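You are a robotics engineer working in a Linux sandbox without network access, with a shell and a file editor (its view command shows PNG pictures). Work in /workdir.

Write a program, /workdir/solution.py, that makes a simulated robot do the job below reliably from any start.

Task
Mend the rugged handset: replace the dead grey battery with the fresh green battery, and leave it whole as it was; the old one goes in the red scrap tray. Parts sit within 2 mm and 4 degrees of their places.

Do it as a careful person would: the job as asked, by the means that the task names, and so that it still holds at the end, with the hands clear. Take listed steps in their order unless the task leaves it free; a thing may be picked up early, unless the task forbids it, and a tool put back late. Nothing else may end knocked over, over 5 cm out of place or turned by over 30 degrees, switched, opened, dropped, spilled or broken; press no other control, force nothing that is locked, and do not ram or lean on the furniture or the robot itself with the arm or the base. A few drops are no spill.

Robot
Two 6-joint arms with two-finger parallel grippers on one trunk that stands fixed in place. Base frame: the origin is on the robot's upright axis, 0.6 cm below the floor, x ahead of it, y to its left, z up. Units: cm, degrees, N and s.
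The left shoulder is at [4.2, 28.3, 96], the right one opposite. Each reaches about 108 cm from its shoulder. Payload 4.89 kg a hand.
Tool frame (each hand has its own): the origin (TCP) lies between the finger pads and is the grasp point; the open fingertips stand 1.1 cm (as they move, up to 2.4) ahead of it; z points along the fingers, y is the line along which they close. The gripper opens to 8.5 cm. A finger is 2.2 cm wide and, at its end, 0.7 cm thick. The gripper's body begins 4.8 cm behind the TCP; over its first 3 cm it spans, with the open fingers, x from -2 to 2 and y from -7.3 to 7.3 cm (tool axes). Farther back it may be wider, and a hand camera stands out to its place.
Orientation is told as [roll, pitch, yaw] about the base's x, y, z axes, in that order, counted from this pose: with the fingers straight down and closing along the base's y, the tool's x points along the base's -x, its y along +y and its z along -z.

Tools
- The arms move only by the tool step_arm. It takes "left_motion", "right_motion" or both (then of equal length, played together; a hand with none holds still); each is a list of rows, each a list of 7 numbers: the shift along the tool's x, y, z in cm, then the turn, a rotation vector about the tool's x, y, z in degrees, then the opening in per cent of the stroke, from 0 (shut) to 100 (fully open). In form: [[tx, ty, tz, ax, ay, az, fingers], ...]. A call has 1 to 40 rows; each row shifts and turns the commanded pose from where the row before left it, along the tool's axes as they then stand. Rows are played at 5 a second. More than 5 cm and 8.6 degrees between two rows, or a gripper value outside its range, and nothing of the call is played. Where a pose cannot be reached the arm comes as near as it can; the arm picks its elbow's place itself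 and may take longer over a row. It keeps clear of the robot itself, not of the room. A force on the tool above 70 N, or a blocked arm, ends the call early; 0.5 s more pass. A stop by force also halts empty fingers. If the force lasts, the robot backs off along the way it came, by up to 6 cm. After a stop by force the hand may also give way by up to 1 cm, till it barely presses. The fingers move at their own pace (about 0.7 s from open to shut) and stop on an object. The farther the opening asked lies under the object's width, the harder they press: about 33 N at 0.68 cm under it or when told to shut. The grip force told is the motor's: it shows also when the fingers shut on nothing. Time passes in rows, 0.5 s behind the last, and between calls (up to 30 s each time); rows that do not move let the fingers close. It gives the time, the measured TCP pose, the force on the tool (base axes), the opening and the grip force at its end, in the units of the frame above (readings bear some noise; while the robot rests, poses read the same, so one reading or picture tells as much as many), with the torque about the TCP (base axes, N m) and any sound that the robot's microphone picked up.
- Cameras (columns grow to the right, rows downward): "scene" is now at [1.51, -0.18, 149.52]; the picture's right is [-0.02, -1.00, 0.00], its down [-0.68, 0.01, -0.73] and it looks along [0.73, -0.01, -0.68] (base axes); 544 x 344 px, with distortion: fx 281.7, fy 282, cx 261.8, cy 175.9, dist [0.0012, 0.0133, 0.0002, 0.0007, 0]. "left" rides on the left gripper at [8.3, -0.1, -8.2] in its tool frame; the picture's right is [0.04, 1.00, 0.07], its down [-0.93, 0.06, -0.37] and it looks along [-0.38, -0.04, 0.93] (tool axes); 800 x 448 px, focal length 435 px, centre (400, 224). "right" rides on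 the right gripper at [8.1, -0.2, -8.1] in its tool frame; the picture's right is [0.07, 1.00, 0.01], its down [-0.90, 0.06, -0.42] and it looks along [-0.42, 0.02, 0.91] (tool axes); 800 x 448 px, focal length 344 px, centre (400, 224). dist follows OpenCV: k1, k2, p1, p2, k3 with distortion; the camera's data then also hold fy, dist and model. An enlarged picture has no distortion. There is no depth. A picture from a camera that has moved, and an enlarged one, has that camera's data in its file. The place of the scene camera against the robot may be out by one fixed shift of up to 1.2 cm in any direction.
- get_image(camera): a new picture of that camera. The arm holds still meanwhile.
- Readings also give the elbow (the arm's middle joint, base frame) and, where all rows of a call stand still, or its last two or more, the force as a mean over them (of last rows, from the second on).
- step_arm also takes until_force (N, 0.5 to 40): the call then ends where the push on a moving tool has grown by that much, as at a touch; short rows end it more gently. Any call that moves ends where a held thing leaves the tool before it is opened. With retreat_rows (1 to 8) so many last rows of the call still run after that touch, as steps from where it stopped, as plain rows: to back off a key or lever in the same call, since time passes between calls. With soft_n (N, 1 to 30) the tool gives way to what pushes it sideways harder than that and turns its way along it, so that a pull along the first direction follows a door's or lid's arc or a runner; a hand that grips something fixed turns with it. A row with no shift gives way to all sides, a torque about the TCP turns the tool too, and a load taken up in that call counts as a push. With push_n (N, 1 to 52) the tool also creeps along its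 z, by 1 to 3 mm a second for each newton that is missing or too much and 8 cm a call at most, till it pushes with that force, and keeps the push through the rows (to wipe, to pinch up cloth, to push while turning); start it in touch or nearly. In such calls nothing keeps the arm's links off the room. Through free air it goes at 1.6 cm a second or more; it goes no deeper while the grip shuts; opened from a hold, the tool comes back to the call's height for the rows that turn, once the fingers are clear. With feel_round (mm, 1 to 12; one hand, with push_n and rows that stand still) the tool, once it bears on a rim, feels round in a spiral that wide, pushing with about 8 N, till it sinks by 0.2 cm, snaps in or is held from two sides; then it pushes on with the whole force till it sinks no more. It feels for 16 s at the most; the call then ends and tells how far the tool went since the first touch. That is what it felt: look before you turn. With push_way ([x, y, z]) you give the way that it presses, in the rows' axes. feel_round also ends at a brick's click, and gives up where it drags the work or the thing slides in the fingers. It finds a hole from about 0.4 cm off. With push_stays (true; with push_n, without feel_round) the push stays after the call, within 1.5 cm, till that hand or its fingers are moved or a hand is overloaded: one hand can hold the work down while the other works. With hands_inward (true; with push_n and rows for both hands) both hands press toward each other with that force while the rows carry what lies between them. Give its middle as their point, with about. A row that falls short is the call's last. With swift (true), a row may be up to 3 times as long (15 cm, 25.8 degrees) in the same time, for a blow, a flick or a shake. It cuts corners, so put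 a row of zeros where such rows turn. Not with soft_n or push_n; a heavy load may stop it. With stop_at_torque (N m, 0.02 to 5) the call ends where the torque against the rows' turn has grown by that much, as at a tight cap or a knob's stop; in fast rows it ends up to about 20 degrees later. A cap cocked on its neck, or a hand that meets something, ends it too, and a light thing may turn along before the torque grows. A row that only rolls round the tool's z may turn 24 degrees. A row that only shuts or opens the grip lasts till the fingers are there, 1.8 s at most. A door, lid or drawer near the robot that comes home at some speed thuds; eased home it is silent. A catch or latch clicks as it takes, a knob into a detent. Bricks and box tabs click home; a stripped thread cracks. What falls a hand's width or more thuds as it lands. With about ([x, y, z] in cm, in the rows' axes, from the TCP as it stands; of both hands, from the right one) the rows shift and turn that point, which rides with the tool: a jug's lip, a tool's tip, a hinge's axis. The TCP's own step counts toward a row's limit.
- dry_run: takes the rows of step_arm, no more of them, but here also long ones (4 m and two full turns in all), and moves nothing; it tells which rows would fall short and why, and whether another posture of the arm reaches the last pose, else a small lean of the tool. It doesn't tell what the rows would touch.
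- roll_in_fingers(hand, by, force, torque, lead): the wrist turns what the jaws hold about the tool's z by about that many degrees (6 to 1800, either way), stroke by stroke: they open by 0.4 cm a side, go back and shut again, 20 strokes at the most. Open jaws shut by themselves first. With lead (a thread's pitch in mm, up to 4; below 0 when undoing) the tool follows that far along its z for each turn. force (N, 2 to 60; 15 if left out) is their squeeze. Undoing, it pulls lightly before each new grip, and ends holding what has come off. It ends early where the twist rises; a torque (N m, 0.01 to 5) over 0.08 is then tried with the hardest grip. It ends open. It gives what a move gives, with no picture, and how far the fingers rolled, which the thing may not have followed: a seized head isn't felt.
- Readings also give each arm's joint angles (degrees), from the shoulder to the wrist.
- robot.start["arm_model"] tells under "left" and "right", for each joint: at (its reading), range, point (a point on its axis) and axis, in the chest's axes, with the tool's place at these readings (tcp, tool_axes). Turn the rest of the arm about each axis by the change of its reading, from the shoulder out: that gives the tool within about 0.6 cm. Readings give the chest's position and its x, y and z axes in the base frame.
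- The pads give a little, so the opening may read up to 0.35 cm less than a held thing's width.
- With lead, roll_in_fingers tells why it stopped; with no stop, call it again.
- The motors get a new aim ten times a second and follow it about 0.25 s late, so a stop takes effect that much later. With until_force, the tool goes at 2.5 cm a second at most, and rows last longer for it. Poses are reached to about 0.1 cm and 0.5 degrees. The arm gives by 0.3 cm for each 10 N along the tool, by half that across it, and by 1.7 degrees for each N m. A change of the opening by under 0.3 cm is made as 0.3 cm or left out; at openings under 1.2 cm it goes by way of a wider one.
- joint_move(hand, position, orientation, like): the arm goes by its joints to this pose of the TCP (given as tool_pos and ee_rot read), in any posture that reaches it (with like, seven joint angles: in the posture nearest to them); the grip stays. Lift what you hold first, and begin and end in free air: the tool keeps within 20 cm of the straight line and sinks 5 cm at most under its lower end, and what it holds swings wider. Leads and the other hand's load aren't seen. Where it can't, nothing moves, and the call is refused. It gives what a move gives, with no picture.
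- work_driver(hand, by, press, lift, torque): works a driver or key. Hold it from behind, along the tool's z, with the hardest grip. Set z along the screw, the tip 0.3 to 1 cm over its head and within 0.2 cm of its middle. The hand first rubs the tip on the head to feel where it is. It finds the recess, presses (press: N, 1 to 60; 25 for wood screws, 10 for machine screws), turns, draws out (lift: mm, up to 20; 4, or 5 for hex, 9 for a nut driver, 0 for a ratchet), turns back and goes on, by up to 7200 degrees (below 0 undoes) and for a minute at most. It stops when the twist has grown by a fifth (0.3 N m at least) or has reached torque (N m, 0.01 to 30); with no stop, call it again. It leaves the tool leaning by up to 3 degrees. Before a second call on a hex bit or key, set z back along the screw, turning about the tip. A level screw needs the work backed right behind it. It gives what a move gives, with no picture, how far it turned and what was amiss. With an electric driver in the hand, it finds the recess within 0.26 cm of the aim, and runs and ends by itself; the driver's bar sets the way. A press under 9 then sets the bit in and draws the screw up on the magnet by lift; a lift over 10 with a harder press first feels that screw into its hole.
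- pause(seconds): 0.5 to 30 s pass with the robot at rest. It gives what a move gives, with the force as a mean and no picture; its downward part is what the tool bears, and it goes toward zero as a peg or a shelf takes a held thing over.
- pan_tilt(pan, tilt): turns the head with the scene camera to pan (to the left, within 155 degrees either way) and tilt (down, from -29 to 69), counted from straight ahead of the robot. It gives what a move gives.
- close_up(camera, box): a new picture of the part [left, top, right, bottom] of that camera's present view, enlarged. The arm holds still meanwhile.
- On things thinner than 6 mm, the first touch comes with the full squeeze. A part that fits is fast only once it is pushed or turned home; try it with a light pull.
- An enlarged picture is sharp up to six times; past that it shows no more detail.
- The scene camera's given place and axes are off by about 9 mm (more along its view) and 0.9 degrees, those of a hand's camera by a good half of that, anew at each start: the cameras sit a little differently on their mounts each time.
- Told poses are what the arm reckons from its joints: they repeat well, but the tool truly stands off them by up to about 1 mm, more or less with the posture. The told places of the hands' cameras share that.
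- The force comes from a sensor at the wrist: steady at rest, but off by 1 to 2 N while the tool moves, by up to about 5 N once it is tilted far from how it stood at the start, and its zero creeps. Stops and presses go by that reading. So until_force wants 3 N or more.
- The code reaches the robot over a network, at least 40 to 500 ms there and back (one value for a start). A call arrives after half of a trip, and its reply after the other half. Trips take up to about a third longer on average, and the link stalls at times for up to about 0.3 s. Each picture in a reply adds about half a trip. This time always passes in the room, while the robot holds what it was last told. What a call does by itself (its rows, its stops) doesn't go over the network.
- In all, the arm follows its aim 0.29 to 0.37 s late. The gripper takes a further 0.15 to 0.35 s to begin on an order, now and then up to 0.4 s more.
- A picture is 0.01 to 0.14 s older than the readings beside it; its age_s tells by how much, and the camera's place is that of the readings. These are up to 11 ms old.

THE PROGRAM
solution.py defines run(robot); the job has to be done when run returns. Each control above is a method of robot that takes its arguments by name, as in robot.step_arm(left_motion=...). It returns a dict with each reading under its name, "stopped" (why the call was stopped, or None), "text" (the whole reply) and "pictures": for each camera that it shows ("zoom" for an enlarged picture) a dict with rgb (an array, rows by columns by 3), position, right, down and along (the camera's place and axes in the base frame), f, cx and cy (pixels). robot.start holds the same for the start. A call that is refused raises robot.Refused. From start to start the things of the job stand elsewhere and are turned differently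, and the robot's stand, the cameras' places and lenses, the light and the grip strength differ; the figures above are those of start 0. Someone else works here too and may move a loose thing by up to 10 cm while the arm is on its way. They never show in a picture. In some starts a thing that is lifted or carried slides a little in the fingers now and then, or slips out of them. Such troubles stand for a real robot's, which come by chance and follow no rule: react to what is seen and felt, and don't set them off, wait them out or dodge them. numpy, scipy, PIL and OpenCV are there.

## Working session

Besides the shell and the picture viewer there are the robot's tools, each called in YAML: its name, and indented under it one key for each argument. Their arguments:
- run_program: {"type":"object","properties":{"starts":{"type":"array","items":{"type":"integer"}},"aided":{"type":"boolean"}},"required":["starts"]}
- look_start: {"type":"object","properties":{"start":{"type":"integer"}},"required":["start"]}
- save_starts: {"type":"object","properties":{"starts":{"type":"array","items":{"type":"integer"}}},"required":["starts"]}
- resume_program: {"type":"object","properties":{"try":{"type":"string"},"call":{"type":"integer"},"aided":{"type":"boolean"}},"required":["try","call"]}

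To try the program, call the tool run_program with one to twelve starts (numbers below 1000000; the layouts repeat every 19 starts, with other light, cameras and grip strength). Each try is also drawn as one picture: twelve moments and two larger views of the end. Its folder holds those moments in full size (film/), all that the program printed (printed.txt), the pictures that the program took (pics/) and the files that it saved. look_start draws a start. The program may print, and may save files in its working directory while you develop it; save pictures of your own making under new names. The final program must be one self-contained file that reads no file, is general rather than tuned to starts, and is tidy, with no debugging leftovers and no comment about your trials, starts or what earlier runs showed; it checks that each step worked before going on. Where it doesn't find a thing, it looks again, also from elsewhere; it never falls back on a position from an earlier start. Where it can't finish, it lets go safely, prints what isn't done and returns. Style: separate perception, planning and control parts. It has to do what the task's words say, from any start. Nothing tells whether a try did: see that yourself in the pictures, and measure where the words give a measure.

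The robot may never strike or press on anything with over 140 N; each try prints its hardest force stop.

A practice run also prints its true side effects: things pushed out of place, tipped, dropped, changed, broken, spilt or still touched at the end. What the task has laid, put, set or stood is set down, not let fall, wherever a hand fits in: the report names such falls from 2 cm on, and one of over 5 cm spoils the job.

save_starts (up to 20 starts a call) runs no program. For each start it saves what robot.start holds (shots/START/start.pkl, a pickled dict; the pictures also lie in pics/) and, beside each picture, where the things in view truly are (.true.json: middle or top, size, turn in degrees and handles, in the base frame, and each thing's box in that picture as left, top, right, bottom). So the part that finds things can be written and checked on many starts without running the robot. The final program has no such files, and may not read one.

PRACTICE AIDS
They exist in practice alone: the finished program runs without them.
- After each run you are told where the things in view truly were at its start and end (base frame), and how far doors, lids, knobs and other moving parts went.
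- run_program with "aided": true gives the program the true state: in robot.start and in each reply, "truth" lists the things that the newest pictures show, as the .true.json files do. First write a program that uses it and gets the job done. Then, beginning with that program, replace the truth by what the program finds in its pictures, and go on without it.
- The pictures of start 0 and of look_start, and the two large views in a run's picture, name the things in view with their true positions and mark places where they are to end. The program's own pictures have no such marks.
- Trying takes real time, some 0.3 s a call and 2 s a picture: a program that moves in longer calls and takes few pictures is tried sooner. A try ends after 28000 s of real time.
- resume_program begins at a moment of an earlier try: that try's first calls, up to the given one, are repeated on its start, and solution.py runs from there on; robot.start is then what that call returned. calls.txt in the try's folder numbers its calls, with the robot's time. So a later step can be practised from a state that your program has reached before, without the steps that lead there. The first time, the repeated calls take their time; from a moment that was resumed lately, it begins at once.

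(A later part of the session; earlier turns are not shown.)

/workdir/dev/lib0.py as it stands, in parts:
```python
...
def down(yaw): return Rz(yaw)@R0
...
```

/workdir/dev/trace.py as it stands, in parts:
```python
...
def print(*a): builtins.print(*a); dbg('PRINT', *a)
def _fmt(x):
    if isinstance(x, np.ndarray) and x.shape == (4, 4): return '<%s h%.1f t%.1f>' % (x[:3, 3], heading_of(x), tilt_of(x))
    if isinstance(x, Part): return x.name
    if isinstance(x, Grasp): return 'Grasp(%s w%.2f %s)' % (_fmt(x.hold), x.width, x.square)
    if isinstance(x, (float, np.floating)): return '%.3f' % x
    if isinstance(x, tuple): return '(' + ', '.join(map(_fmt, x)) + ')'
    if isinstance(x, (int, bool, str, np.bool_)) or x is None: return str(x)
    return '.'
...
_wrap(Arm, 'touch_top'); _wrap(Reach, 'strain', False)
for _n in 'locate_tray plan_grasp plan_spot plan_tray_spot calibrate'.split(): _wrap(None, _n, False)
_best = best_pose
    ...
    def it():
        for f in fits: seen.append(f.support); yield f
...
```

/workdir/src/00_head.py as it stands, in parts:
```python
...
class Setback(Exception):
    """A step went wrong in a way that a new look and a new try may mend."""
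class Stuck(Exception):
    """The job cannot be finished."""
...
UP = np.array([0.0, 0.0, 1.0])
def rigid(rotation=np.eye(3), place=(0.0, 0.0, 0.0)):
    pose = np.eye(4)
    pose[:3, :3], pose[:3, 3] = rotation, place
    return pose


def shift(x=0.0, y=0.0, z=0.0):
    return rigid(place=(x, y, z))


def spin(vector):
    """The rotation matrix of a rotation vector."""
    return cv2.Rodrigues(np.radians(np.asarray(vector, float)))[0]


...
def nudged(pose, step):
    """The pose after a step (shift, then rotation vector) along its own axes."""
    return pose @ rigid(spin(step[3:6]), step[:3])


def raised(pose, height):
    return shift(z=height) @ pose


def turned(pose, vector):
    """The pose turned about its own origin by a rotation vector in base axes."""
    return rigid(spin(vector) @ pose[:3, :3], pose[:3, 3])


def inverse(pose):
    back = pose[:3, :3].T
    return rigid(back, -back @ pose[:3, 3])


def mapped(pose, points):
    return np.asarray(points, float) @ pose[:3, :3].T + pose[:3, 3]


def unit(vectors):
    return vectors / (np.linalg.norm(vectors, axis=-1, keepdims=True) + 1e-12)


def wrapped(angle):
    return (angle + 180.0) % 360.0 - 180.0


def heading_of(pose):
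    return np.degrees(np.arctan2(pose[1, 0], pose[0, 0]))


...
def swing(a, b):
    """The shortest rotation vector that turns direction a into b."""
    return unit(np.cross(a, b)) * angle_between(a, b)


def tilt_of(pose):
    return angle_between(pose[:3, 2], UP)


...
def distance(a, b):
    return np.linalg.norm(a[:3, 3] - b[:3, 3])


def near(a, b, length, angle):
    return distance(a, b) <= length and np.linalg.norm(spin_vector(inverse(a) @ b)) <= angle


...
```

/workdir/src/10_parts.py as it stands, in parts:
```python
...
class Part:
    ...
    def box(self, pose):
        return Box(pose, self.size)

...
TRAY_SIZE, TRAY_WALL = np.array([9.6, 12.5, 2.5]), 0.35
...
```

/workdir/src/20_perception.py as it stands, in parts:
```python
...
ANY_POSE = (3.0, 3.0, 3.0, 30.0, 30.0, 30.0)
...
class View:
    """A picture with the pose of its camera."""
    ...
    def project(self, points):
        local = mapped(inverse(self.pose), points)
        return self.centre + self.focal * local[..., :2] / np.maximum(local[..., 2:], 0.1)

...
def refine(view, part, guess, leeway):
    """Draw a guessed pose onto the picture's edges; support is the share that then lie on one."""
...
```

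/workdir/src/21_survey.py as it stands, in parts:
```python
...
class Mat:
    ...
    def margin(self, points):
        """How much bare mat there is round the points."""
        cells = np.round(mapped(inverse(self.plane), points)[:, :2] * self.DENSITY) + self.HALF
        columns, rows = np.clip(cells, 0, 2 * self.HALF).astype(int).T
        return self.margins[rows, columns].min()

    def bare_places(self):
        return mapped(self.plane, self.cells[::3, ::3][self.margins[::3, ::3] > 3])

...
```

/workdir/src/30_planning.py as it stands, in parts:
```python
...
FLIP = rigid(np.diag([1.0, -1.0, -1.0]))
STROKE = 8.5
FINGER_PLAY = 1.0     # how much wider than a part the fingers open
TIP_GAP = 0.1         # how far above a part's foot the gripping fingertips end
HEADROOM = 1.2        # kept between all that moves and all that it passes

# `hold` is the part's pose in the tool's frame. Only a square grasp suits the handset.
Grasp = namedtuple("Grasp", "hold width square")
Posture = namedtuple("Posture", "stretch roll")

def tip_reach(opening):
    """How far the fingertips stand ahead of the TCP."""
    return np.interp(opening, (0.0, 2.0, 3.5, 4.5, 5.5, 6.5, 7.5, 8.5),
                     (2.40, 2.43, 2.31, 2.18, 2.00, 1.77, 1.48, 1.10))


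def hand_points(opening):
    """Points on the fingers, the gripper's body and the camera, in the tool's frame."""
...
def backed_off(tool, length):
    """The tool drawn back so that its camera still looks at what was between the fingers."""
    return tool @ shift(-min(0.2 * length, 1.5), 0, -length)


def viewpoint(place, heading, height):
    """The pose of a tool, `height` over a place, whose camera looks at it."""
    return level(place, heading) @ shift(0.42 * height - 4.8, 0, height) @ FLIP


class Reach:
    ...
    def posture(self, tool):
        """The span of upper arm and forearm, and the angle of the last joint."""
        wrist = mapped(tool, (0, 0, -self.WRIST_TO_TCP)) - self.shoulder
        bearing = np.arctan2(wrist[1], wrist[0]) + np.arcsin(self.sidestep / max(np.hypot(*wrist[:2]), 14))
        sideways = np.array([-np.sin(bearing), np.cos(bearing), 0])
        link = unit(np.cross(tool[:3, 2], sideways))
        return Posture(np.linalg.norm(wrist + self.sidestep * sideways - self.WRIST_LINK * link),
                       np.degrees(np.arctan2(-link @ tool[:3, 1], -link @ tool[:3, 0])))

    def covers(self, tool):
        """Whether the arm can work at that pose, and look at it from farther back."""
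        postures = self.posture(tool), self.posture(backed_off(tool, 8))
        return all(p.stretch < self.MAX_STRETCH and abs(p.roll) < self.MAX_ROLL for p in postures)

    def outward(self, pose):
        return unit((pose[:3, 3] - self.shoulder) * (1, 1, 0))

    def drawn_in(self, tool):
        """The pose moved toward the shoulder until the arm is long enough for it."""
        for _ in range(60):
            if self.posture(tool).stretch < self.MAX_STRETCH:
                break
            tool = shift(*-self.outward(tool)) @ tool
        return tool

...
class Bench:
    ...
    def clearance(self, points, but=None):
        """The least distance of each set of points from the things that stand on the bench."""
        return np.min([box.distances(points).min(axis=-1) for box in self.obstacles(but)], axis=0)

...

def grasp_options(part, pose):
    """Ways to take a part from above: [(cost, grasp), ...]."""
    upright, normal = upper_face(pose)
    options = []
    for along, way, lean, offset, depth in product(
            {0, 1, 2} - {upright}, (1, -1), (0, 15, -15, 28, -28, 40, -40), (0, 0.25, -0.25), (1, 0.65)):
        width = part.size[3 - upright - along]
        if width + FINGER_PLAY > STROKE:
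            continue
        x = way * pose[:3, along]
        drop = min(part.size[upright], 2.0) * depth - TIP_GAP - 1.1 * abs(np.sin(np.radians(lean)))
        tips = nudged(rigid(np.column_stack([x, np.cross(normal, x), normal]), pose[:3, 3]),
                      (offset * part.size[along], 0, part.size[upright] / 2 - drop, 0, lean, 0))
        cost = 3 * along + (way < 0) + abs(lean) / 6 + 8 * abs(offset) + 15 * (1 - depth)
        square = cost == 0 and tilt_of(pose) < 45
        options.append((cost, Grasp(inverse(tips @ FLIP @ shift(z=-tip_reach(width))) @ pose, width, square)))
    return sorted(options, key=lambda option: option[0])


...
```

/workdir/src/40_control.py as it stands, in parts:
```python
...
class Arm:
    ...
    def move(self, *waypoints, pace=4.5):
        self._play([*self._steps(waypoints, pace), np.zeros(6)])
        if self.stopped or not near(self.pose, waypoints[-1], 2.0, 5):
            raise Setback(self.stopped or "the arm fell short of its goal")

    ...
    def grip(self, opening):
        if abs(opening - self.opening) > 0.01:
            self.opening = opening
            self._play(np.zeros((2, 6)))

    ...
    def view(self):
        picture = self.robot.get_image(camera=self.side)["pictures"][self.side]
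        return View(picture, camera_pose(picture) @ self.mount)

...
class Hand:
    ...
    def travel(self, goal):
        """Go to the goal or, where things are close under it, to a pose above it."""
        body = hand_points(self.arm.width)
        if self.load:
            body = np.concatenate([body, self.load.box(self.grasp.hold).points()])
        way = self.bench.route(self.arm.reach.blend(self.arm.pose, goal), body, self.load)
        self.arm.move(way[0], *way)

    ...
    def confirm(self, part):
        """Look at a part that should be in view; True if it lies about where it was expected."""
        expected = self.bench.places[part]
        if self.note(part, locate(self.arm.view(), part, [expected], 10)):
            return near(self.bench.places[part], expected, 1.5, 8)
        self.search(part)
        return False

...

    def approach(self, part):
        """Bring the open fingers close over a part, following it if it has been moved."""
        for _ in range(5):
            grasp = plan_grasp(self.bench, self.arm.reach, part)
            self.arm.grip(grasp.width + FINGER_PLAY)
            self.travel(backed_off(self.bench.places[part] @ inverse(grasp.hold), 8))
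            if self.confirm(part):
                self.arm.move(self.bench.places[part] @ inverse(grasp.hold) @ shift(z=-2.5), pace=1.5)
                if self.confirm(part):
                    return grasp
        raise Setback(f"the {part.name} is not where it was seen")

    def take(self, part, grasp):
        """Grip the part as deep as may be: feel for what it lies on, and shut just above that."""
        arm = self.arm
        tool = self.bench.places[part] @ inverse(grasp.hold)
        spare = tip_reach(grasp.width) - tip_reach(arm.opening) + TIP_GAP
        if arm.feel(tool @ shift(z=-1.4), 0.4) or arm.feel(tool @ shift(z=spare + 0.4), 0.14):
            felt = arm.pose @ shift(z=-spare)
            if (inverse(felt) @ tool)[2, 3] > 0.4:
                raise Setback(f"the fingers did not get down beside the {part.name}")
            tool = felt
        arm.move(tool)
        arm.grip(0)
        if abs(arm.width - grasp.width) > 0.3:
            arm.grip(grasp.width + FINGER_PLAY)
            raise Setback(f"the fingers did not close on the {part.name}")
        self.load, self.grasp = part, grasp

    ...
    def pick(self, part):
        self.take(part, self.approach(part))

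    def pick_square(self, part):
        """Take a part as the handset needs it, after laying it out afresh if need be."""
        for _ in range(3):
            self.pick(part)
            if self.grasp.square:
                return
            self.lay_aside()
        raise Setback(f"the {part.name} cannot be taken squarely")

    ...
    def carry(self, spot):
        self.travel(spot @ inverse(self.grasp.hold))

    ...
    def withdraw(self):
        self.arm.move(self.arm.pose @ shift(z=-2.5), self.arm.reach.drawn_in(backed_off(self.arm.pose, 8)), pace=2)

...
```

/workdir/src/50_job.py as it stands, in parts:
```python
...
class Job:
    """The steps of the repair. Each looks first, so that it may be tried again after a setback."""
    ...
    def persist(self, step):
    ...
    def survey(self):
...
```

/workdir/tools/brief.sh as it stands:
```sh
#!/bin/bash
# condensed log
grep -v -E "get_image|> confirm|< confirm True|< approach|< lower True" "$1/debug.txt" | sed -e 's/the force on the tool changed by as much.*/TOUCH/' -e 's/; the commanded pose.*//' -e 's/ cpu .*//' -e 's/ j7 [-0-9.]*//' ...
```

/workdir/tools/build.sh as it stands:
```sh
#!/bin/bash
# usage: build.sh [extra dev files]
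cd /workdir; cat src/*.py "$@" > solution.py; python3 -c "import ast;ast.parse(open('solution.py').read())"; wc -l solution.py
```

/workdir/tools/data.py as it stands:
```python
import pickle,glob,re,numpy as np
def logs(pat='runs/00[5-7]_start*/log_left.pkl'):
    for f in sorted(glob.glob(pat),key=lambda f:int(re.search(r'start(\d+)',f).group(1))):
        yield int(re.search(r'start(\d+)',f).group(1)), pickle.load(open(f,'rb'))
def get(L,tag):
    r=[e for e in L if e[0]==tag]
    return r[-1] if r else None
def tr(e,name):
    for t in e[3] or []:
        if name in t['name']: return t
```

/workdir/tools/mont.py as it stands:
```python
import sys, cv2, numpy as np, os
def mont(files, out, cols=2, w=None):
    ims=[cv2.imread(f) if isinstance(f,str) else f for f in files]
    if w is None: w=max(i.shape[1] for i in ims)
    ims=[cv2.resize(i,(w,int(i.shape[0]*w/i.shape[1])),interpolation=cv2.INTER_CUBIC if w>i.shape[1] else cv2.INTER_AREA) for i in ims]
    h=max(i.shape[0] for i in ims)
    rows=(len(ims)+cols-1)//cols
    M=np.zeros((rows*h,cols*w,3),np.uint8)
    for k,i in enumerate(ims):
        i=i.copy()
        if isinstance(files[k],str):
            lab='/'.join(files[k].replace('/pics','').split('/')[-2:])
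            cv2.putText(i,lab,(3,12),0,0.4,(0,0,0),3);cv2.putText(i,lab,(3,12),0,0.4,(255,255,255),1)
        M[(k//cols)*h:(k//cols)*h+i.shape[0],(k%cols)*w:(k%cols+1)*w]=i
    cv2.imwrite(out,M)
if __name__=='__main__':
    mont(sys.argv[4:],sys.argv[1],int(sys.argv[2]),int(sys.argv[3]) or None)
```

```bash
cd /workdir && tools/brief.sh runs/015_start1 | sed -n '/#42 /,/> remove_cover/p'; tail -22 runs/015_start1/debug.txt | head -4 | cut -c1-400; ls runs/015_start1/pics | grep png | tr '\n' ' '
```

```text
   #42 86.6 r 10  [38.83, 22.91, 80.51] [0.2, 52.0, 102.7] F [0.1, -3.2, -2.5] w 4.89
  fit <[40.79 14.11 74.53] h-77.3 t1.4> support 0.85 of 1
   #44 89.1 r 5  [39.96, 17.75, 78.08] [0.1, 52.0, 102.7] F [-0.5, -2.5, -2.5] w 4.89
  fit <[40.84 13.95 74.41] h-77.1 t5.4> support 0.81 of 1
> take fresh battery Grasp(<[-0.4   0.    2.57] h0.0 t128.0> w3.90 False)
   #46 91.3 r 4 feel [40.28, 16.54, 77.35] [-0.6, 46.8, 102.4] F [-1.0, -2.3, -2.1] w 4.89
   #47 95.1 r 15 feel [40.6, 15.19, 76.3] [-0.5, 46.8, 102.4] F [-0.5, -1.5, -1.5] w 4.91 stopped in row 15 (right hand): TOUCH
   #48 96.5 r 2  [40.5, 15.43, 76.41] [-0.6, 46.8, 102.4] F [-1.2, -2.7, -2.4] w 4.89
   #49 98.9 r 2  [40.54, 15.43, 76.43] [-0.6, 46.5, 102.4] F [-0.5, -2.8, -1.9] w 3.92
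   #50 100.4 r 3  [40.56, 15.43, 81.42] [-0.6, 46.5, 102.3] F [-0.6, -1.6, -2.7] w 3.92
          TRUE fresh green battery [40.8, 14.1, 79.5] -78.0 0
  fit <[40.87 13.99 79.27] h-77.0 t3.6> support 0.84 of 27
   #52 105.3 r 15  [41.43, 11.67, 80.62] [0.2, -47.3, 102.6] F [1.5, 3.5, -1.1] w 3.92
          TRUE fresh green battery [41.0, 13.6, 79.4] 110.0 94
> lower <[40.91 13.88 76.98] h105.7 t90.0> 0.400
  fit <[40.95 13.68 79.28] h104.1 t93.7> support 0.79 of 40
   #54 107.5 r 2 feel [41.36, 11.92, 79.82] [0.0, -43.4, 102.8] F [0.6, 2.2, -0.6] w 3.92
          TRUE fresh green battery [40.9, 13.8, 78.5] -149.0 90
          TRUE fresh green battery [40.9, 13.8, 78.5] -150.0 90
  fit <[40.91 13.84 78.4 ] h-77.9 t87.5> support 0.76 of 40
   #56 110.3 r 5 feel [41.35, 11.97, 79.01] [-0.2, -45.9, 102.5] F [1.6, 2.7, -1.0] w 3.92
          TRUE fresh green battery [40.9, 13.9, 77.7] 108.0 92
  fit <[40.92 13.96 77.66] h-56.4 t89.7> support 0.77 of 40
   #58 114.2 r 14 feel [41.38, 11.88, 78.29] [0.4, -46.0, 102.1] F [0.3, 3.6, 0.0] w 3.92 stopped in row 11 (right hand): TOUCH
          TRUE fresh green battery [40.9, 13.8, 77.0] 117.0 92
  fit <[40.91 13.89 76.97] h155.0 t90.2> support 0.80 of 6
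> let_go
   #60 116.4 r 2  [41.38, 11.88, 78.29] [0.4, -46.0, 102.1] F [0.2, 2.8, -0.6] w 4.89
          TRUE fresh green battery [40.8, 14.0, 77.0] -77.0 88
   #61 118.6 r 6  [42.44, 7.35, 84.93] [0.3, -46.1, 102.5] F [0.8, 2.8, -1.0] w 4.89
          TRUE fresh green battery [40.9, 13.9, 77.0] 103.0 90
          TRUE fresh green battery [40.9, 13.9, 77.0] -77.0 90
   #63 121.0 r 2  [42.44, 7.36, 84.92] [0.3, -46.1, 102.5] F [0.8, 2.9, -1.1] w 8.48
   #64 123.8 r 9  [41.16, 12.8, 90.96] [-0.1, 0.1, 102.8] F [0.0, -0.1, -1.1] w 8.48
   #66 128.3 r 15  [39.83, 13.66, 90.94] [0.1, -0.1, 13.1] F [-0.5, 0.6, -1.1] w 8.48
   #68 132.8 r 15  [40.65, 14.9, 90.98] [-0.2, 0.1, -77.1] F [-1.2, 0.0, -1.2] w 8.48
   #70 135.2 r 2  [40.65, 14.89, 90.98] [-0.2, 0.1, -77.0] F [-1.1, -0.2, -1.5] w 4.89
   #71 137.8 r 8  [39.68, 19.4, 86.93] [-0.1, -38.2, -77.0] F [-0.3, -1.8, -1.8] w 4.89
   #73 140.0 r 3  [40.16, 17.22, 80.76] [-0.1, -38.1, -77.5] F [-1.1, -1.3, -1.8] w 4.89
   #75 142.9 r 7  [40.52, 15.77, 78.78] [0.1, -37.7, -77.2] F [-0.7, -1.5, -1.3] w 4.89
   #76 144.6 r 2  [40.51, 15.78, 78.78] [0.1, -37.7, -77.2] F [-0.6, -1.2, -1.4] w 3.92
          TRUE fresh green battery [40.9, 13.9, 77.0] -179.0 90
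   #78 146.4 r 2  [40.48, 15.73, 80.76] [0.1, -37.7, -77.1] F [0.0, -1.7, -2.4] w 3.92
          TRUE fresh green battery [40.9, 13.9, 79.0] -177.0 90
   #79 150.6 r 15  [41.35, 12.19, 78.86] [0.5, 51.7, -77.0] F [0.6, 2.6, -1.0] w 3.92
          TRUE fresh green battery [40.9, 13.9, 76.9] 103.0 179
          TRUE fresh green battery [41.0, 13.9, 76.9] 103.0 179
   #81 155.8 r 20 feel [41.39, 12.15, 76.42] [0.1, 52.1, -77.2] F [1.1, 3.8, 0.5] w 3.92 stopped in row 19 (right hand): TOUCH
          TRUE fresh green battery [41.0, 13.9, 74.5] 103.0 180
> let_go
   #83 158.0 r 2  [41.39, 12.15, 76.43] [0.1, 52.0, -77.3] F [0.8, 3.5, -0.3] w 4.89
   #84 160.1 r 6  [42.92, 5.1, 80.1] [0.1, 52.0, -77.3] F [0.5, 3.1, -1.2] w 4.89
   #86 162.7 r 2  [42.91, 5.11, 80.1] [0.1, 52.0, -77.3] F [0.5, 3.0, -1.1] w 8.48
   #87 169.4 r 27  [40.59, 15.19, 85.04] [0.1, -0.1, 102.9] F [-0.2, 0.2, -0.9] w 8.48
   #89 172.4 r 8  [40.5, 10.41, 96.99] [0.2, 0.2, 83.1] F [-0.2, 0.2, -0.8] w 8.48
   #91 176.4 r 12  [37.46, 13.06, 97.03] [-0.1, -0.1, 13.1] F [0.0, 0.6, -1.6] w 8.48
   #93 180.3 r 12  [38.92, 16.84, 96.94] [0.2, 0.1, -56.9] F [-0.5, 0.1, -1.0] w 8.48
> remove_cover
    finish(job, b.dead, *stand(job, b.dead, 0))
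                         ~~~~~^^^^^^^^^^^^^^^^
  File "solution.py", line 1366, in stand
    hand.pick(part)
000_left.png 000_right.png 000_scene.png 007_scene.png 008_zoom.png 009_zoom.png 012_right.png 015_right.png 017_right.png 020_right.png 022_right.png 032_right.png 034_right.png 042_right.png 044_right.png 046_right.png 049_right.png 052_right.png 055_right.png 057_right.png 065_right.png 067_right.png 070_right.png 072_right.png 075_right.png 078_right.png 082_right.png 085_right.png 087_right.png 091_right.png 093_right.png 097_right.png 101_right.png 103_right.png 107_right.png 111_right.png 113_right.png 115_right.png 118_right.png 121_right.png 124_right.png 132_right.png 134_right.png 136_right.png 139_right.png 142_right.png 145_right.png 148_right.png 154_right.png 157_right.png 159_right.png 161_right.png 164_right.png 
```

```bash
cd /workdir && python3 tools/mont.py tmp/m.png 3 560 runs/015_start1/pics/{057,075,078,082,085,087,091,093,103,107,111,115}_right.png; grep '#136' runs/015_start1/debug.txt | cut -c1-400
```

```text
   #136 252.2 r 10  [51.02, 28.86, 83.18] [2.9, 21.9, 103.2] F [-1.1, -1.1, -1.4] w 4.89 j7 -47.8 right hand out of reach, approached as far as the arm can: row 6 (row 6: joint 3 at its end (1 is at the shoul
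```

View /workdir/tmp/m.png

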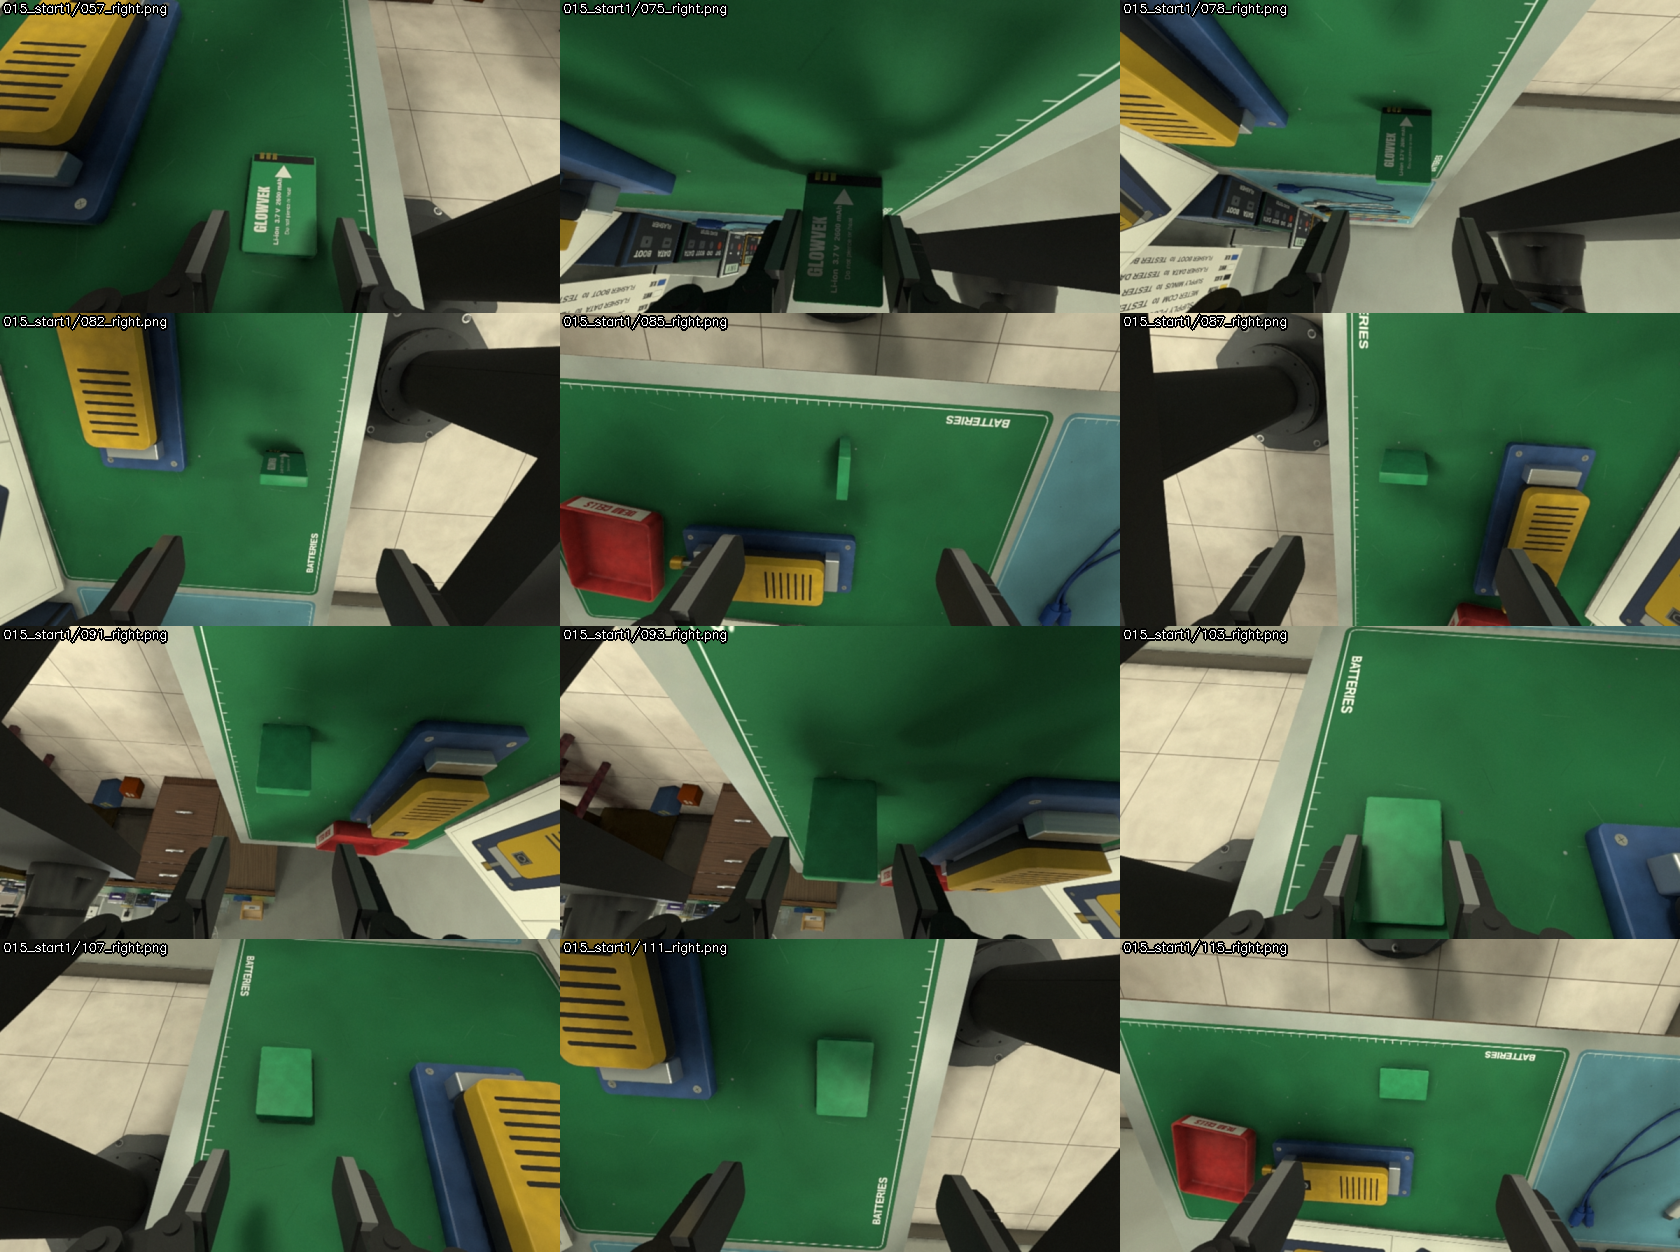

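```bash
cd /workdir && cp -r src tmp/src_v1 && python3 - <<'E'
import re
p='src/30_planning.py'
s=open(p).read()
a=s.index('def grasp_options(')
s=s[:a]+'''def grasp_options(part):
    """Ways to take a part by two of its edges, from either face: [(cost, grasp), ...]."""
    options = []
    for flip, turn, lean, offset, depth in product(
            (0, 180), (0, 90, 180, 270), (0, 15, -15, 28, -28, -40, -52), (0, 0.25, -0.25), (1, 0.65)):
        length, width = part.size[1::-1] if turn % 180 else part.size[:2]
        if width + FINGER_PLAY > STROKE:
            continue
        face = rigid(spin((flip, 0, 0)) @ spin(UP * turn))
        drop = part.height * depth - TIP_GAP - 1.1 * abs(np.sin(np.radians(lean)))
        tips = nudged(face, (offset * length, 0, part.height / 2 - drop, 0, lean, 0))
        hold = inverse(tips @ FLIP @ shift(z=-tip_reach(width)))
        cost = (turn % 180) / 30 + (turn > 0) + abs(lean) / 6 + 8 * abs(offset) + 15 * (1 - depth)
        if not flip:
            top, grade = UP, PRINT_UP if cost else SQUARE
        elif lean < -45:
            top, grade = -face[:3, 0], ON_EDGE
        else:
            top, grade = -UP, PRINT_DOWN
        options.append((cost, Grasp(hold, width, top, grade)))
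    return options


def room_for(bench, reach, part, pose, grasp):
    """How far the open hand and the wrist stay from other things, on their way to a part."""
    tool = pose @ inverse(grasp.hold)
    if tilt_of(tool @ FLIP) > MAX_LEAN or not reach.covers(tool):
        return -np.inf
    hand = hand_points(grasp.width + FINGER_PLAY)
    points = np.concatenate([reach.wrist_points(tool), reach.wrist_points(backed_off(tool, 8)),
                             *(mapped(tool @ shift(z=-back), hand) for back in (0.1, 1.3, 2.5))])
    room, over_mat = bench.clearance(points, part), points[:, 2].min() - bench.mat.height
    return room if over_mat > 0 else min(room, over_mat)


def plan_grasp(bench, reach, part, pose, favourite=None):
    """The plainest grasp that has room, or None. Parts for the handset must get their print up."""
    def merit(option):
        cost, grasp = option
        if part is not bench.dead:
            cost += 25 * max(PRINT_UP - grasp.grade, 0)
        if favourite and near(grasp.hold, favourite.hold, 0.01, 1):
            cost -= 4
        return cost + max(tilt_of(pose @ inverse(grasp.hold) @ FLIP) - 40, 0) / 3

    best, least = None, np.inf
    for option in sorted(grasp_options(part), key=merit):
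        if merit(option) >= least:
            break
        room = room_for(bench, reach, part, pose, option[1])
        cost = merit(option) + 80 * max(-room, 0)
        if cost < least:
            best, least = option[1], cost
    return best


def standing(part, grasp, now, height):
    """The pose in which a held part would rest on a level surface under it."""
    pose = turned(now, swing(now[:3, :3] @ grasp.top, UP))
    return raised(pose, height - part.box(pose).points()[:, 2].min())


def plan_spot(bench, reach, part, grasp, now):
    """A pose on the bare mat for a held part, from which it can be taken with a better grasp."""
    rest = standing(part, grasp, now, bench.mat.height)
    align = heading_of(bench.home) - heading_of(rest @ inverse(grasp.hold))
    lane = np.linspace(bench.places[bench.fresh][:3, 3], bench.home[:3, 3], 12)

    def cost(option):
        place, turn = option
        in_lane = part is not bench.fresh and np.linalg.norm(lane - place, axis=1).min() < 10
        return (np.linalg.norm(place - now[:3, 3]) + 0.3 * np.linalg.norm(place - bench.home[:3, 3])
                + abs(wrapped(align + turn)) / 8 + 8 * in_lane + 2 * max(32 - place[0], 0))

    options = sorted(product(bench.mat.bare_places(), range(0, 360, 45)), key=cost)
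    for room, (place, turn) in product((2.5, 0.8), options):
        spot = turned(rigid(rest[:3, :3], (*place[:2], rest[2, 3])), UP * (align + turn))
        body = part.box(spot).points()
        if (bench.mat.margin(body) > room
                and all(distance(spot, other) > part.length for other in bench.shunned)
                and bench.clearance(body, part) > room
                and room_for(bench, reach, part, spot, grasp) > room):
            regrasp = plan_grasp(bench, reach, part, spot)
            if regrasp and (part is bench.dead or regrasp.grade > min(grasp.grade, PRINT_UP)):
                return spot
    raise Stuck(f"there is no free place for the {part.name}")


def plan_tray_spot(bench, reach, part, grasp, now):
    """A pose on the tray's floor for a held part; it leans only where the arm is too short."""
    flat = turned(now, swing(now[:3, 2] * np.sign(-grasp.hold[2, 2]), UP))
    align = wrapped(2 * (heading_of(bench.tray) - heading_of(flat @ inverse(grasp.hold)))) / 2
    for lean, turn in product(range(0, 48, 4), (0, 180, 90, -90)):
        spot = turned(rigid(flat[:3, :3], bench.tray[:3, 3]), UP * (align + turn))
        spot = turned(spot, np.cross(reach.outward(spot), UP) * lean)
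        spot = raised(spot, bench.mat.height + TRAY_WALL - part.box(spot).points()[:, 2].min())
        if room_for(bench, reach, part, raised(spot, 0.3 + lean / 50), grasp) > 0:
            return spot
    raise Setback(f"the {part.name} cannot be laid in the scrap tray as it is held")


'''
s=s.replace('''# `hold` is the part's pose in the tool's frame. Only a square grasp suits the handset.
Grasp = namedtuple("Grasp", "hold width square")
''','''MAX_LEAN = 58.0       # of the tool from the vertical

# `hold` is the part's pose in the tool's frame, and `top` the part's own direction that is up
# when it is set down. The grades say how that leaves it; only a square grasp suits the handset.
Grasp = namedtuple("Grasp", "hold width top grade")
PRINT_DOWN, ON_EDGE, PRINT_UP, SQUARE = range(4)
''').replace('''all that it passes

MAX_LEAN''','''all that it passes
MAX_LEAN''')
s=s.replace('''Posture = namedtuple("Posture", "stretch roll")''','''Posture = namedtuple("Posture", "stretch roll link")''')
s=s.replace('''        """The span of upper arm and forearm, and the angle of the last joint."""''','''        """The span of upper arm and forearm, the last joint's angle, and the wrist link's way."""''')
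s=s.replace('''-link @ tool[:3, 0])))
''','''-link @ tool[:3, 0])), link)

    def wrist_points(self, tool):
        """Points on the housings of the wrist's joints."""
        ball = 6.5 * unit(np.array(list(product((-1, 0, 1), repeat=3))))
        outer = mapped(tool, (0, 0, -self.WRIST_TO_TCP))
        return np.concatenate([outer + ball, outer - self.WRIST_LINK * self.posture(tool).link + ball])
''')
open(p,'w').write(s)

p='src/40_control.py'
s=open(p).read()
a=s.index('    def approach(self, part):'); b=s.index('    def take(self')
s=s[:a]+'''    def choose_grasp(self, part, favourite=None):
        grasp = plan_grasp(self.bench, self.arm.reach, part, self.bench.places[part], favourite)
        if grasp is None:
            raise Stuck(f"the {part.name} is out of reach")
        return grasp

    def approach(self, part):
        """Bring the open fingers close over a part, following it if it has been moved."""
        grasp = self.choose_grasp(part)
        for attempt in range(7):
            tool = inverse(grasp.hold)
            self.arm.grip(grasp.width + FINGER_PLAY)
            self.travel(backed_off(self.bench.places[part] @ tool, 8))
            steady = self.confirm(part)
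            better = self.choose_grasp(part, grasp)
            if steady and (attempt > 2 or near(better.hold, grasp.hold, 0.01, 1)):
                self.arm.move(self.bench.places[part] @ tool @ shift(z=-2.5), pace=1.5)
                if self.confirm(part):
                    return grasp
                better = self.choose_grasp(part)
            grasp = better
        raise Setback(f"the {part.name} is not where it was seen")

'''+s[b:]
s=s.replace('''        for _ in range(3):
            self.pick(part)
            if self.grasp.square:''','''        for _ in range(5):
            self.pick(part)
            if self.grasp.grade == SQUARE:''')
open(p,'w').write(s)
E
sed -i 's/x.width, x.square)/x.width, x.grade)/' dev/trace.py
sed -i "s/for _n in 'locate_tray plan_grasp plan_spot/_wrap(Hand, 'choose_grasp', False)\nfor _n in 'locate_tray plan_spot/" dev/trace.py
cat tools/load.py; head -c 1500 runs/013_start12/calls.txt; cat runs/013_start12/pics/072_right.json; ls runs/013_start12/pics | grep 072; python3 -c "
import json;print(json.load(open('shots/0/pics/000_scene.true.json')))" | cut -c1-1200
```

```text
import glob,sys,time
sys.path.insert(0,'/workdir/tools')
from data import *
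from mont import mont
for _f in sorted(glob.glob('/workdir/src/*.py')): exec(compile(open(_f).read(),_f,'exec'))
np.set_printoptions(precision=2,suppress=True,linewidth=170)
def V(e,corr=np.eye(4)): return View(e[2],camera_pose(e[2])@corr)
def TP(t): return level(t['centre'],t['yaw'])
def overlay(view,part,pose,crop=True):
    im=view.rgb[:,:,::-1].astype('u1').copy()
    e=visible_edges(part,mapped(inverse(pose),view.pose[:3,3])); px=view.project(mapped(pose,e.points))
    k=2; im=cv2.resize(im,None,fx=k,fy=k)
    for p in px: cv2.circle(im,tuple(int(v) for v in (p+.5)*k),1,(255,0,255),-1)
    if crop:
        c=((px.max(0)+px.min(0))/2*k).astype(int); h=int((px.max(0)-px.min(0)).max()*k*.7)
        im=cv2.getRectSubPix(im,(2*h,2*h),tuple(map(float,np.clip(c,0,view.shape*k-1))))
    return im
1 2.0 s step_arm
2 5.7 s step_arm
3 7.3 s step_arm
4 10.8 s step_arm
5 11.0 s get_image
6 11.4 s close_up
7 12.8 s close_up
8 19.5 s step_arm
9 19.7 s get_image
10 25.7 s step_arm
11 26.0 s get_image
12 29.4 s step_arm
13 29.6 s get_image
14 32.6 s step_arm
15 32.8 s get_image
16 34.6 s step_arm
17 34.8 s get_image
18 37.4 s step_arm
19 38.7 s step_arm
20 45.3 s step_arm
21 46.6 s step_arm
22 50.0 s step_arm
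23 51.9 s step_arm
24 52.1 s get_image
25 54.1 s step_arm
26 54.4 s get_image
27 56.0 s step_arm
28 60.0 s step_arm
29 61.3 s step_arm
30 63.6 s step_arm
31 66.5 s step_arm
32 69.1 s step_arm
33 69.3 s get_image
34 70.9 s step_arm
35 71.2 s get_image
36 73.1 s step_arm
37 73.3 s get_image
38 76.4 s step_arm
39 76.7 s get_image
40 78.5 s step_arm
41 80.6 s step_arm
42 80.8 s get_image
43 82.6 s step_arm
44 84.9 s step_arm
45 85.1 s get_image
46 87.1 s step_arm
47 87.3 s get_image
48 88.9 s step_arm
49 92.8 s step_arm
50 94.1 s step_arm
51 96.6 s step_arm
52 98.9 s step_arm
53 101.0 s step_arm
54 103.0 s step_arm
55 105.1 s step_arm
56 105.3 s get_image
57 111.9 s step_arm
58 112.1 s get_image
59 116.8 s step_arm
60 117.1 s get_image
61 120.0 s step_arm
62 125.3 s step_arm
63 125.5 s get_image
64 127.3 s step_arm
65 136.0 s step_arm
66 136.2 s get_image
67 138.2 s step_arm
68 138.4 s get_image
69 140.0 s step_arm
70 143.1 s step_arm
71 144.4 s step_arm
72 146.7 s step_arm
73 148.5 s step_arm
74 150.5 s step_arm
75 152.8 s step_arm
76 156.0 s step_arm
77 156.2 s get_image
78{"position": [64.23, -21.08, 102.14], "right": [-0.9956, 0.0932, -0.0095], "down": [0.0818, 0.9151, 0.3949], "along": [0.0454, 0.3924, -0.9187], "f": 429.6, "cx": 400.0, "cy": 224.0, "age_s": 0.041}072_right.json
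072_right.png
{'time_s': 0.0, 'things': [{'name': 'fresh green battery', 'centre': [71.6, 4.0, 75.0], 'size': [5.5, 3.7, 0.9], 'yaw': 88.0, 'tilt': 0, 'foot_top_z': [74.6, 75.5], 'box': [235, 192, 250, 201]}, {'name': 'yellow battery cover', 'centre': [84.3, 9.4, 78.1], 'size': [12.2, 5.2, 1.1], 'yaw': -76.0, 'tilt': 0, 'foot_top_z': [77.6, 78.7], 'box': [213, 159, 246, 174]}, {'name': 'cell tray', 'top': [86.3, -7.8, 75.0], 'size': [8.9, 12.2], 'yaw': -82.0}, {'name': 'blue lead', 'centre': [68.1, 40.2, 74.8], 'corners': [[59.6, 39.0, 74.8], [61.1, 35.9, 74.8], [79.8, 42.4, 75.2], [74.3, 46.2, 75.3]], 'top_z': 75.3, 'box': [126, 180, 148, 225]}, {'name': 'red scrap tray', 'centre': [86.3, -7.8, 75.9], 'size': [9.5, 12.8, 2.6], 'yaw': -82.0, 'tilt': 0, 'foot_top_z': [74.6, 77.2], 'box': [259, 154, 288, 182]}]}
```

```bash
cd /workdir && cat > dev/fuzz.py <<'E'


# ---- deliberate drops, to collect pictures of odd poses
def true_of(robot, part):
    return robot.known[{'fresh battery': 'fresh green battery', 'dead battery': 'dead grey battery', 'cover': 'yellow battery cover'}[part.name]]

def oracle(views, part, t):
    c, yaw, tilt = t; best = (0, None)
    for az in range(0, 360, 12):
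        R = spin(spin(UP * az) @ (tilt, 0, 0)); p = rigid(R, c)
        yaws = [yaw] if abs(R[2, 0]) < 0.97 else range(0, 360, 12)
        for y in yaws:
            g = turned(p, UP * (y - heading_of(p)))
            fits = [refine(v, part, g, (.05, .05, .05, 5, 5, 5)) for v in views]
            sc = sum(f.support for f in fits)
            if sc > best[0]: best = (sc, max(fits, key=lambda f: f.support).pose)
        if tilt in (0, 180): break
    return best[1]

def drop(job, part, rng):
    b, hand, arm = job.bench, job.hand, job.hand.arm
    for _ in range(200):
        kind = rng.random()
        if kind < .5: frame, x, y = b.home, rng.uniform(-9, 11), rng.choice([-1, 1]) * rng.uniform(2, 5)
        elif kind < .75: frame, x, y = b.home, rng.choice([-1, 1]) * rng.uniform(7, 12), rng.uniform(-3, 3)
        elif kind < .85: frame, x, y = b.home, rng.uniform(-6, 6), rng.uniform(-2, 2)
        else: frame, x, y = b.tray, np.sign((b.home[:3, 3] - b.tray[:3, 3]) @ b.tray[:3, 0]) * rng.uniform(2.5, 7), rng.uniform(-4, 4)
        now = arm.pose @ hand.grasp.hold
        flat = turned(now, swing(now[:3, 2] * np.sign(-hand.grasp.hold[2, 2]), UP))
        flat = turned(flat, UP * (heading_of(b.home) - heading_of(flat) + rng.normal() * 50))
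        spot = rigid(flat[:3, :3], (*mapped(frame, (x, y, 0))[:2], b.mat.height + rng.uniform(4.5, 6)))
        if arm.reach.covers(spot @ inverse(hand.grasp.hold)): break
    hand.carry(spot)
    b.places[part] = arm.pose @ hand.grasp.hold
    arm.grip(STROKE); hand.load = None
    hand.withdraw()

def _run(robot):
    job = Job(robot); job.survey(); job.persist(job.remove_cover)
    b, hand, arm = job.bench, job.hand, job.hand.arm
    rng = np.random.default_rng(int(b.home[0, 3] * 1000))
    data = []
    try:
        for k in range(12):
            part = (b.dead, b.fresh)[k // 6]
            try:
                hand.pick(part)
                drop(job, part, rng)
            except Setback as e:
                print('setback', e); arm.grip(STROKE); hand.load = None; hand.withdraw()
            except Stuck as e:
                print('stuck', e); continue
            views = []
            for turn in (70, 0, -70):
                place = np.r_[b.places[part][:2, 3], b.mat.height]
                hand.travel(arm.reach.drawn_in(viewpoint(place, b.front + turn, 20))); views.append(arm.view())
            t = true_of(robot, part); pose = oracle(views, part, t)
            print(part.name[:1], t[2])
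            data.append(dict(name=part.name, scale=b.cover.length / 13.2, mat=b.mat.height, place=place, true=t, pose=pose, home=b.home,
                             views=[(np.uint8(v.rgb), v.pose, v.focal) for v in views]))
            if pose is not None: b.places[part] = pose
    finally:
        pickle.dump(data, open('drops.pkl', 'wb'))
E
tools/build.sh dev/trace.py dev/fuzz.py
```

```text
1462 solution.py
```

run_program:
  starts: [20,24,26,32]
  aided: true

```text
start 20: the program ran to its end; ended at 539 s after 269 calls; force stops 0; side effects: none; picture: runs/016_start20/film.png
truly, at the start (base frame, cm): fresh green battery middle [40.3, 14.3, 74.5], turned -176.0 degrees; yellow battery cover middle [56.1, 9.5, 77.8], turned -77.0 degrees; cell tray top [59.7, -8.2, 74.4], turned -88.0 degrees; leaflet middle [75.8, 21.1, 87.0], turned -81.0 degrees; red scrap tray middle [59.7, -8.2, 75.3], turned -88.0 degrees; blue plug middle [54.4, 45.8, 74.7], turned -81.0 degrees; blue plug middle [54.0, 47.5, 74.7], turned -60.0 degrees; blue lead middle [42.5, 47.4, 74.2]; white plug middle [48.4, 59.3, 74.5], turned -97.0 degrees; white plug middle [51.6, 64.0, 74.5], turned -68.0 degrees; white lead middle [39.5, 60.4, 74.2]
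truly, at the end (base frame, cm): fresh green battery middle [61.8, -0.7, 76.4], turned -86.0 degrees; yellow battery cover middle [46.7, 1.6, 74.6], turned -77.0 degrees; dead grey battery middle [59.9, 13.1, 75.6], turned -77.0 degrees; cell tray top [59.7, -8.1, 74.4], turned -88.0 degrees; red scrap tray middle [59.7, -8.1, 75.3], turned -88.0 degrees; leaflet middle [75.9, 21.2, 87.0], turned -81.0 degrees
d 42
d 0
d 17
d 13
d 29
d 5
setback stopped in row 10 (right hand): the held thing left the tool; the commanded pose is now the measured one
f 17
f 157
f 0
f 180
setback the fingers did not get down beside the fresh battery
f 180
f 166
calls 269 time 538.5

start 24: the program ran to its end; ended at 616 s after 258 calls; force stops 0; side effects: none; picture: runs/016_start24/film.png
truly, at the start (base frame, cm): fresh green battery middle [63.5, 18.7, 74.8], turned 125.0 degrees; yellow battery cover middle [64.8, 1.8, 78.3], turned -104.0 degrees; cell tray top [56.5, -17.8, 74.7], turned -93.0 degrees; blue plug middle [75.5, 36.0, 74.9], turned -98.0 degrees; red scrap tray middle [56.5, -17.8, 75.5], turned -93.0 degrees; blue lead middle [70.6, 43.5, 74.6]; blue plug middle [84.8, 39.4, 74.9], turned -83.0 degrees; leaflet middle [89.6, 0.2, 87.9], turned -99.0 degrees; white plug middle [80.0, 44.8, 74.8], turned -80.0 degrees; white lead middle [69.9, 51.0, 74.5]; white plug middle [78.1, 50.0, 74.8], turned -156.0 degrees
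truly, at the end (base frame, cm): fresh green battery middle [70.3, 0.9, 75.6], turned -104.0 degrees; yellow battery cover middle [52.6, 5.4, 74.9], turned -105.0 degrees; dead grey battery middle [54.1, -4.2, 75.4], turned 37.0 degrees; cell tray top [56.5, -17.8, 74.7], turned -93.0 degrees; leaflet middle [89.6, 0.2, 87.9], turned -99.0 degrees; red scrap tray middle [56.5, -17.8, 75.5], turned -93.0 degrees; blue plug middle [75.5, 36.0, 74.9], turned -98.0 degrees; blue lead middle [70.6, 43.5, 74.6]; blue plug middle [84.8, 39.4, 74.9], turned -83.0 degrees
d 26
d 34
d 33
d 28
d 180
d 19
f 21
f 33
f 20
f 49
f 19
f 25
calls 258 time 615.4

start 26: the program ran to its end; ended at 537 s after 268 calls; force stops 0; side effects: none; picture: runs/016_start26/film.png
truly, at the start (base frame, cm): fresh green battery middle [36.0, -17.4, 75.2], turned 87.0 degrees; yellow battery cover middle [44.5, -7.2, 78.5], turned -89.0 degrees; cell tray top [40.8, -26.6, 75.1], turned -79.0 degrees; leaflet middle [68.5, -4.3, 87.5], turned -77.0 degrees; blue plug middle [54.3, 26.9, 75.4], turned -123.0 degrees; red scrap tray middle [40.8, -26.6, 76.0], turned -79.0 degrees; blue plug middle [54.5, 31.5, 75.4], turned -106.0 degrees; blue lead middle [42.5, 31.8, 74.9]; white plug middle [49.7, 40.2, 75.2], turned -89.0 degrees
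truly, at the end (base frame, cm): fresh green battery middle [36.9, -24.5, 76.6], turned 14.0 degrees; yellow battery cover middle [33.5, -4.0, 75.3], turned -89.0 degrees; dead grey battery middle [50.5, -6.6, 75.8], turned -87.0 degrees; cell tray top [39.2, -26.8, 75.1], turned -76.0 degrees; red scrap tray middle [39.2, -26.8, 76.0], turned -76.0 degrees; leaflet middle [68.5, -4.3, 87.5], turned -77.0 degrees
d 161
stuck the dead battery is nowhere to be seen
stuck the dead battery is nowhere to be seen
stuck the dead battery is nowhere to be seen
stuck the dead battery is nowhere to be seen
stuck the dead battery is nowhere to be seen
f 0
f 0
f 17
f 39
setback the fingers did not get down beside the fresh battery
f 36
setback the fingers did not get down beside the fresh battery
f 34
calls 268 time 536.4

start 32: the program ran to its end; ended at 582 s after 258 calls; force stops 0; side effects: none; picture: runs/016_start32/film.png
truly, at the start (base frame, cm): fresh green battery middle [64.5, -11.4, 74.2], turned 63.0 degrees; yellow battery cover middle [57.5, -3.9, 77.5], turned -100.0 degrees; cell tray top [50.7, -23.4, 74.1], turned -110.0 degrees; red scrap tray middle [50.7, -23.4, 74.9], turned -110.0 degrees; blue lead middle [61.8, 29.7, 73.9]; blue plug middle [70.9, 28.5, 74.3], turned -42.0 degrees; leaflet middle [80.9, -7.6, 87.0], turned -99.0 degrees
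truly, at the end (base frame, cm): fresh green battery middle [61.7, -12.7, 74.8], turned -100.0 degrees; yellow battery cover middle [46.8, -1.5, 74.3], turned -100.0 degrees; dead grey battery middle [50.2, -14.6, 74.8], turned -6.0 degrees; cell tray top [50.7, -23.5, 74.1], turned -109.0 degrees; leaflet middle [81.1, -7.7, 87.0], turned -99.0 degrees; red scrap tray middle [50.7, -23.5, 74.9], turned -109.0 degrees; blue lead middle [61.8, 29.7, 73.9]; blue plug middle [70.9, 28.5, 74.3], turned -42.0 degrees
d 0
d 32
d 39
d 44
d 22
d 18
f 22
f 25
f 180
f 148
f 0
f 21
calls 258 time 581.0
```

```bash
cd /workdir && cat > tools/drops.py <<'E'
exec(open('/workdir/tools/load.py').read())
import pickle
def drops(pattern='runs/*/drops.pkl'):
    for f in sorted(glob.glob('/workdir/'+pattern)):
        for k,d in enumerate(pickle.load(open(f,'rb'))):
            d['id']=f.split('/')[-2].replace('_start','/')+':%d'%k
            d['part']={'fresh battery':make_fresh_battery,'dead battery':make_dead_battery,'cover':make_cover}[d['name']](d['scale'])
            d['V']=[View(dict(rgb=r,f=fo,cx=400,cy=224),p) for r,p,fo in d['views']]
            yield d
E
cat > tools/t5.py <<'E'
exec(open('/workdir/tools/drops.py').read())
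ims=[]
for d in drops():
    if d['true'][2]>45:
        for v in d['V']:
            im=cv2.getRectSubPix(v.rgb[:,:,::-1].astype('u1'),(220,220),tuple(map(float,v.project(np.array(d['true'][0])))))
            cv2.putText(im,'%s %d %.2f'%(d['id'],d['true'][2],refine(v,d['part'],d['pose'],ANY_POSE).support),(3,12),0,0.4,(255,255,255),1); ims.append(im)
mont(ims,'tmp/m.png',6,240)
E
python3 tools/t5.py
```

```text
(no output)
```

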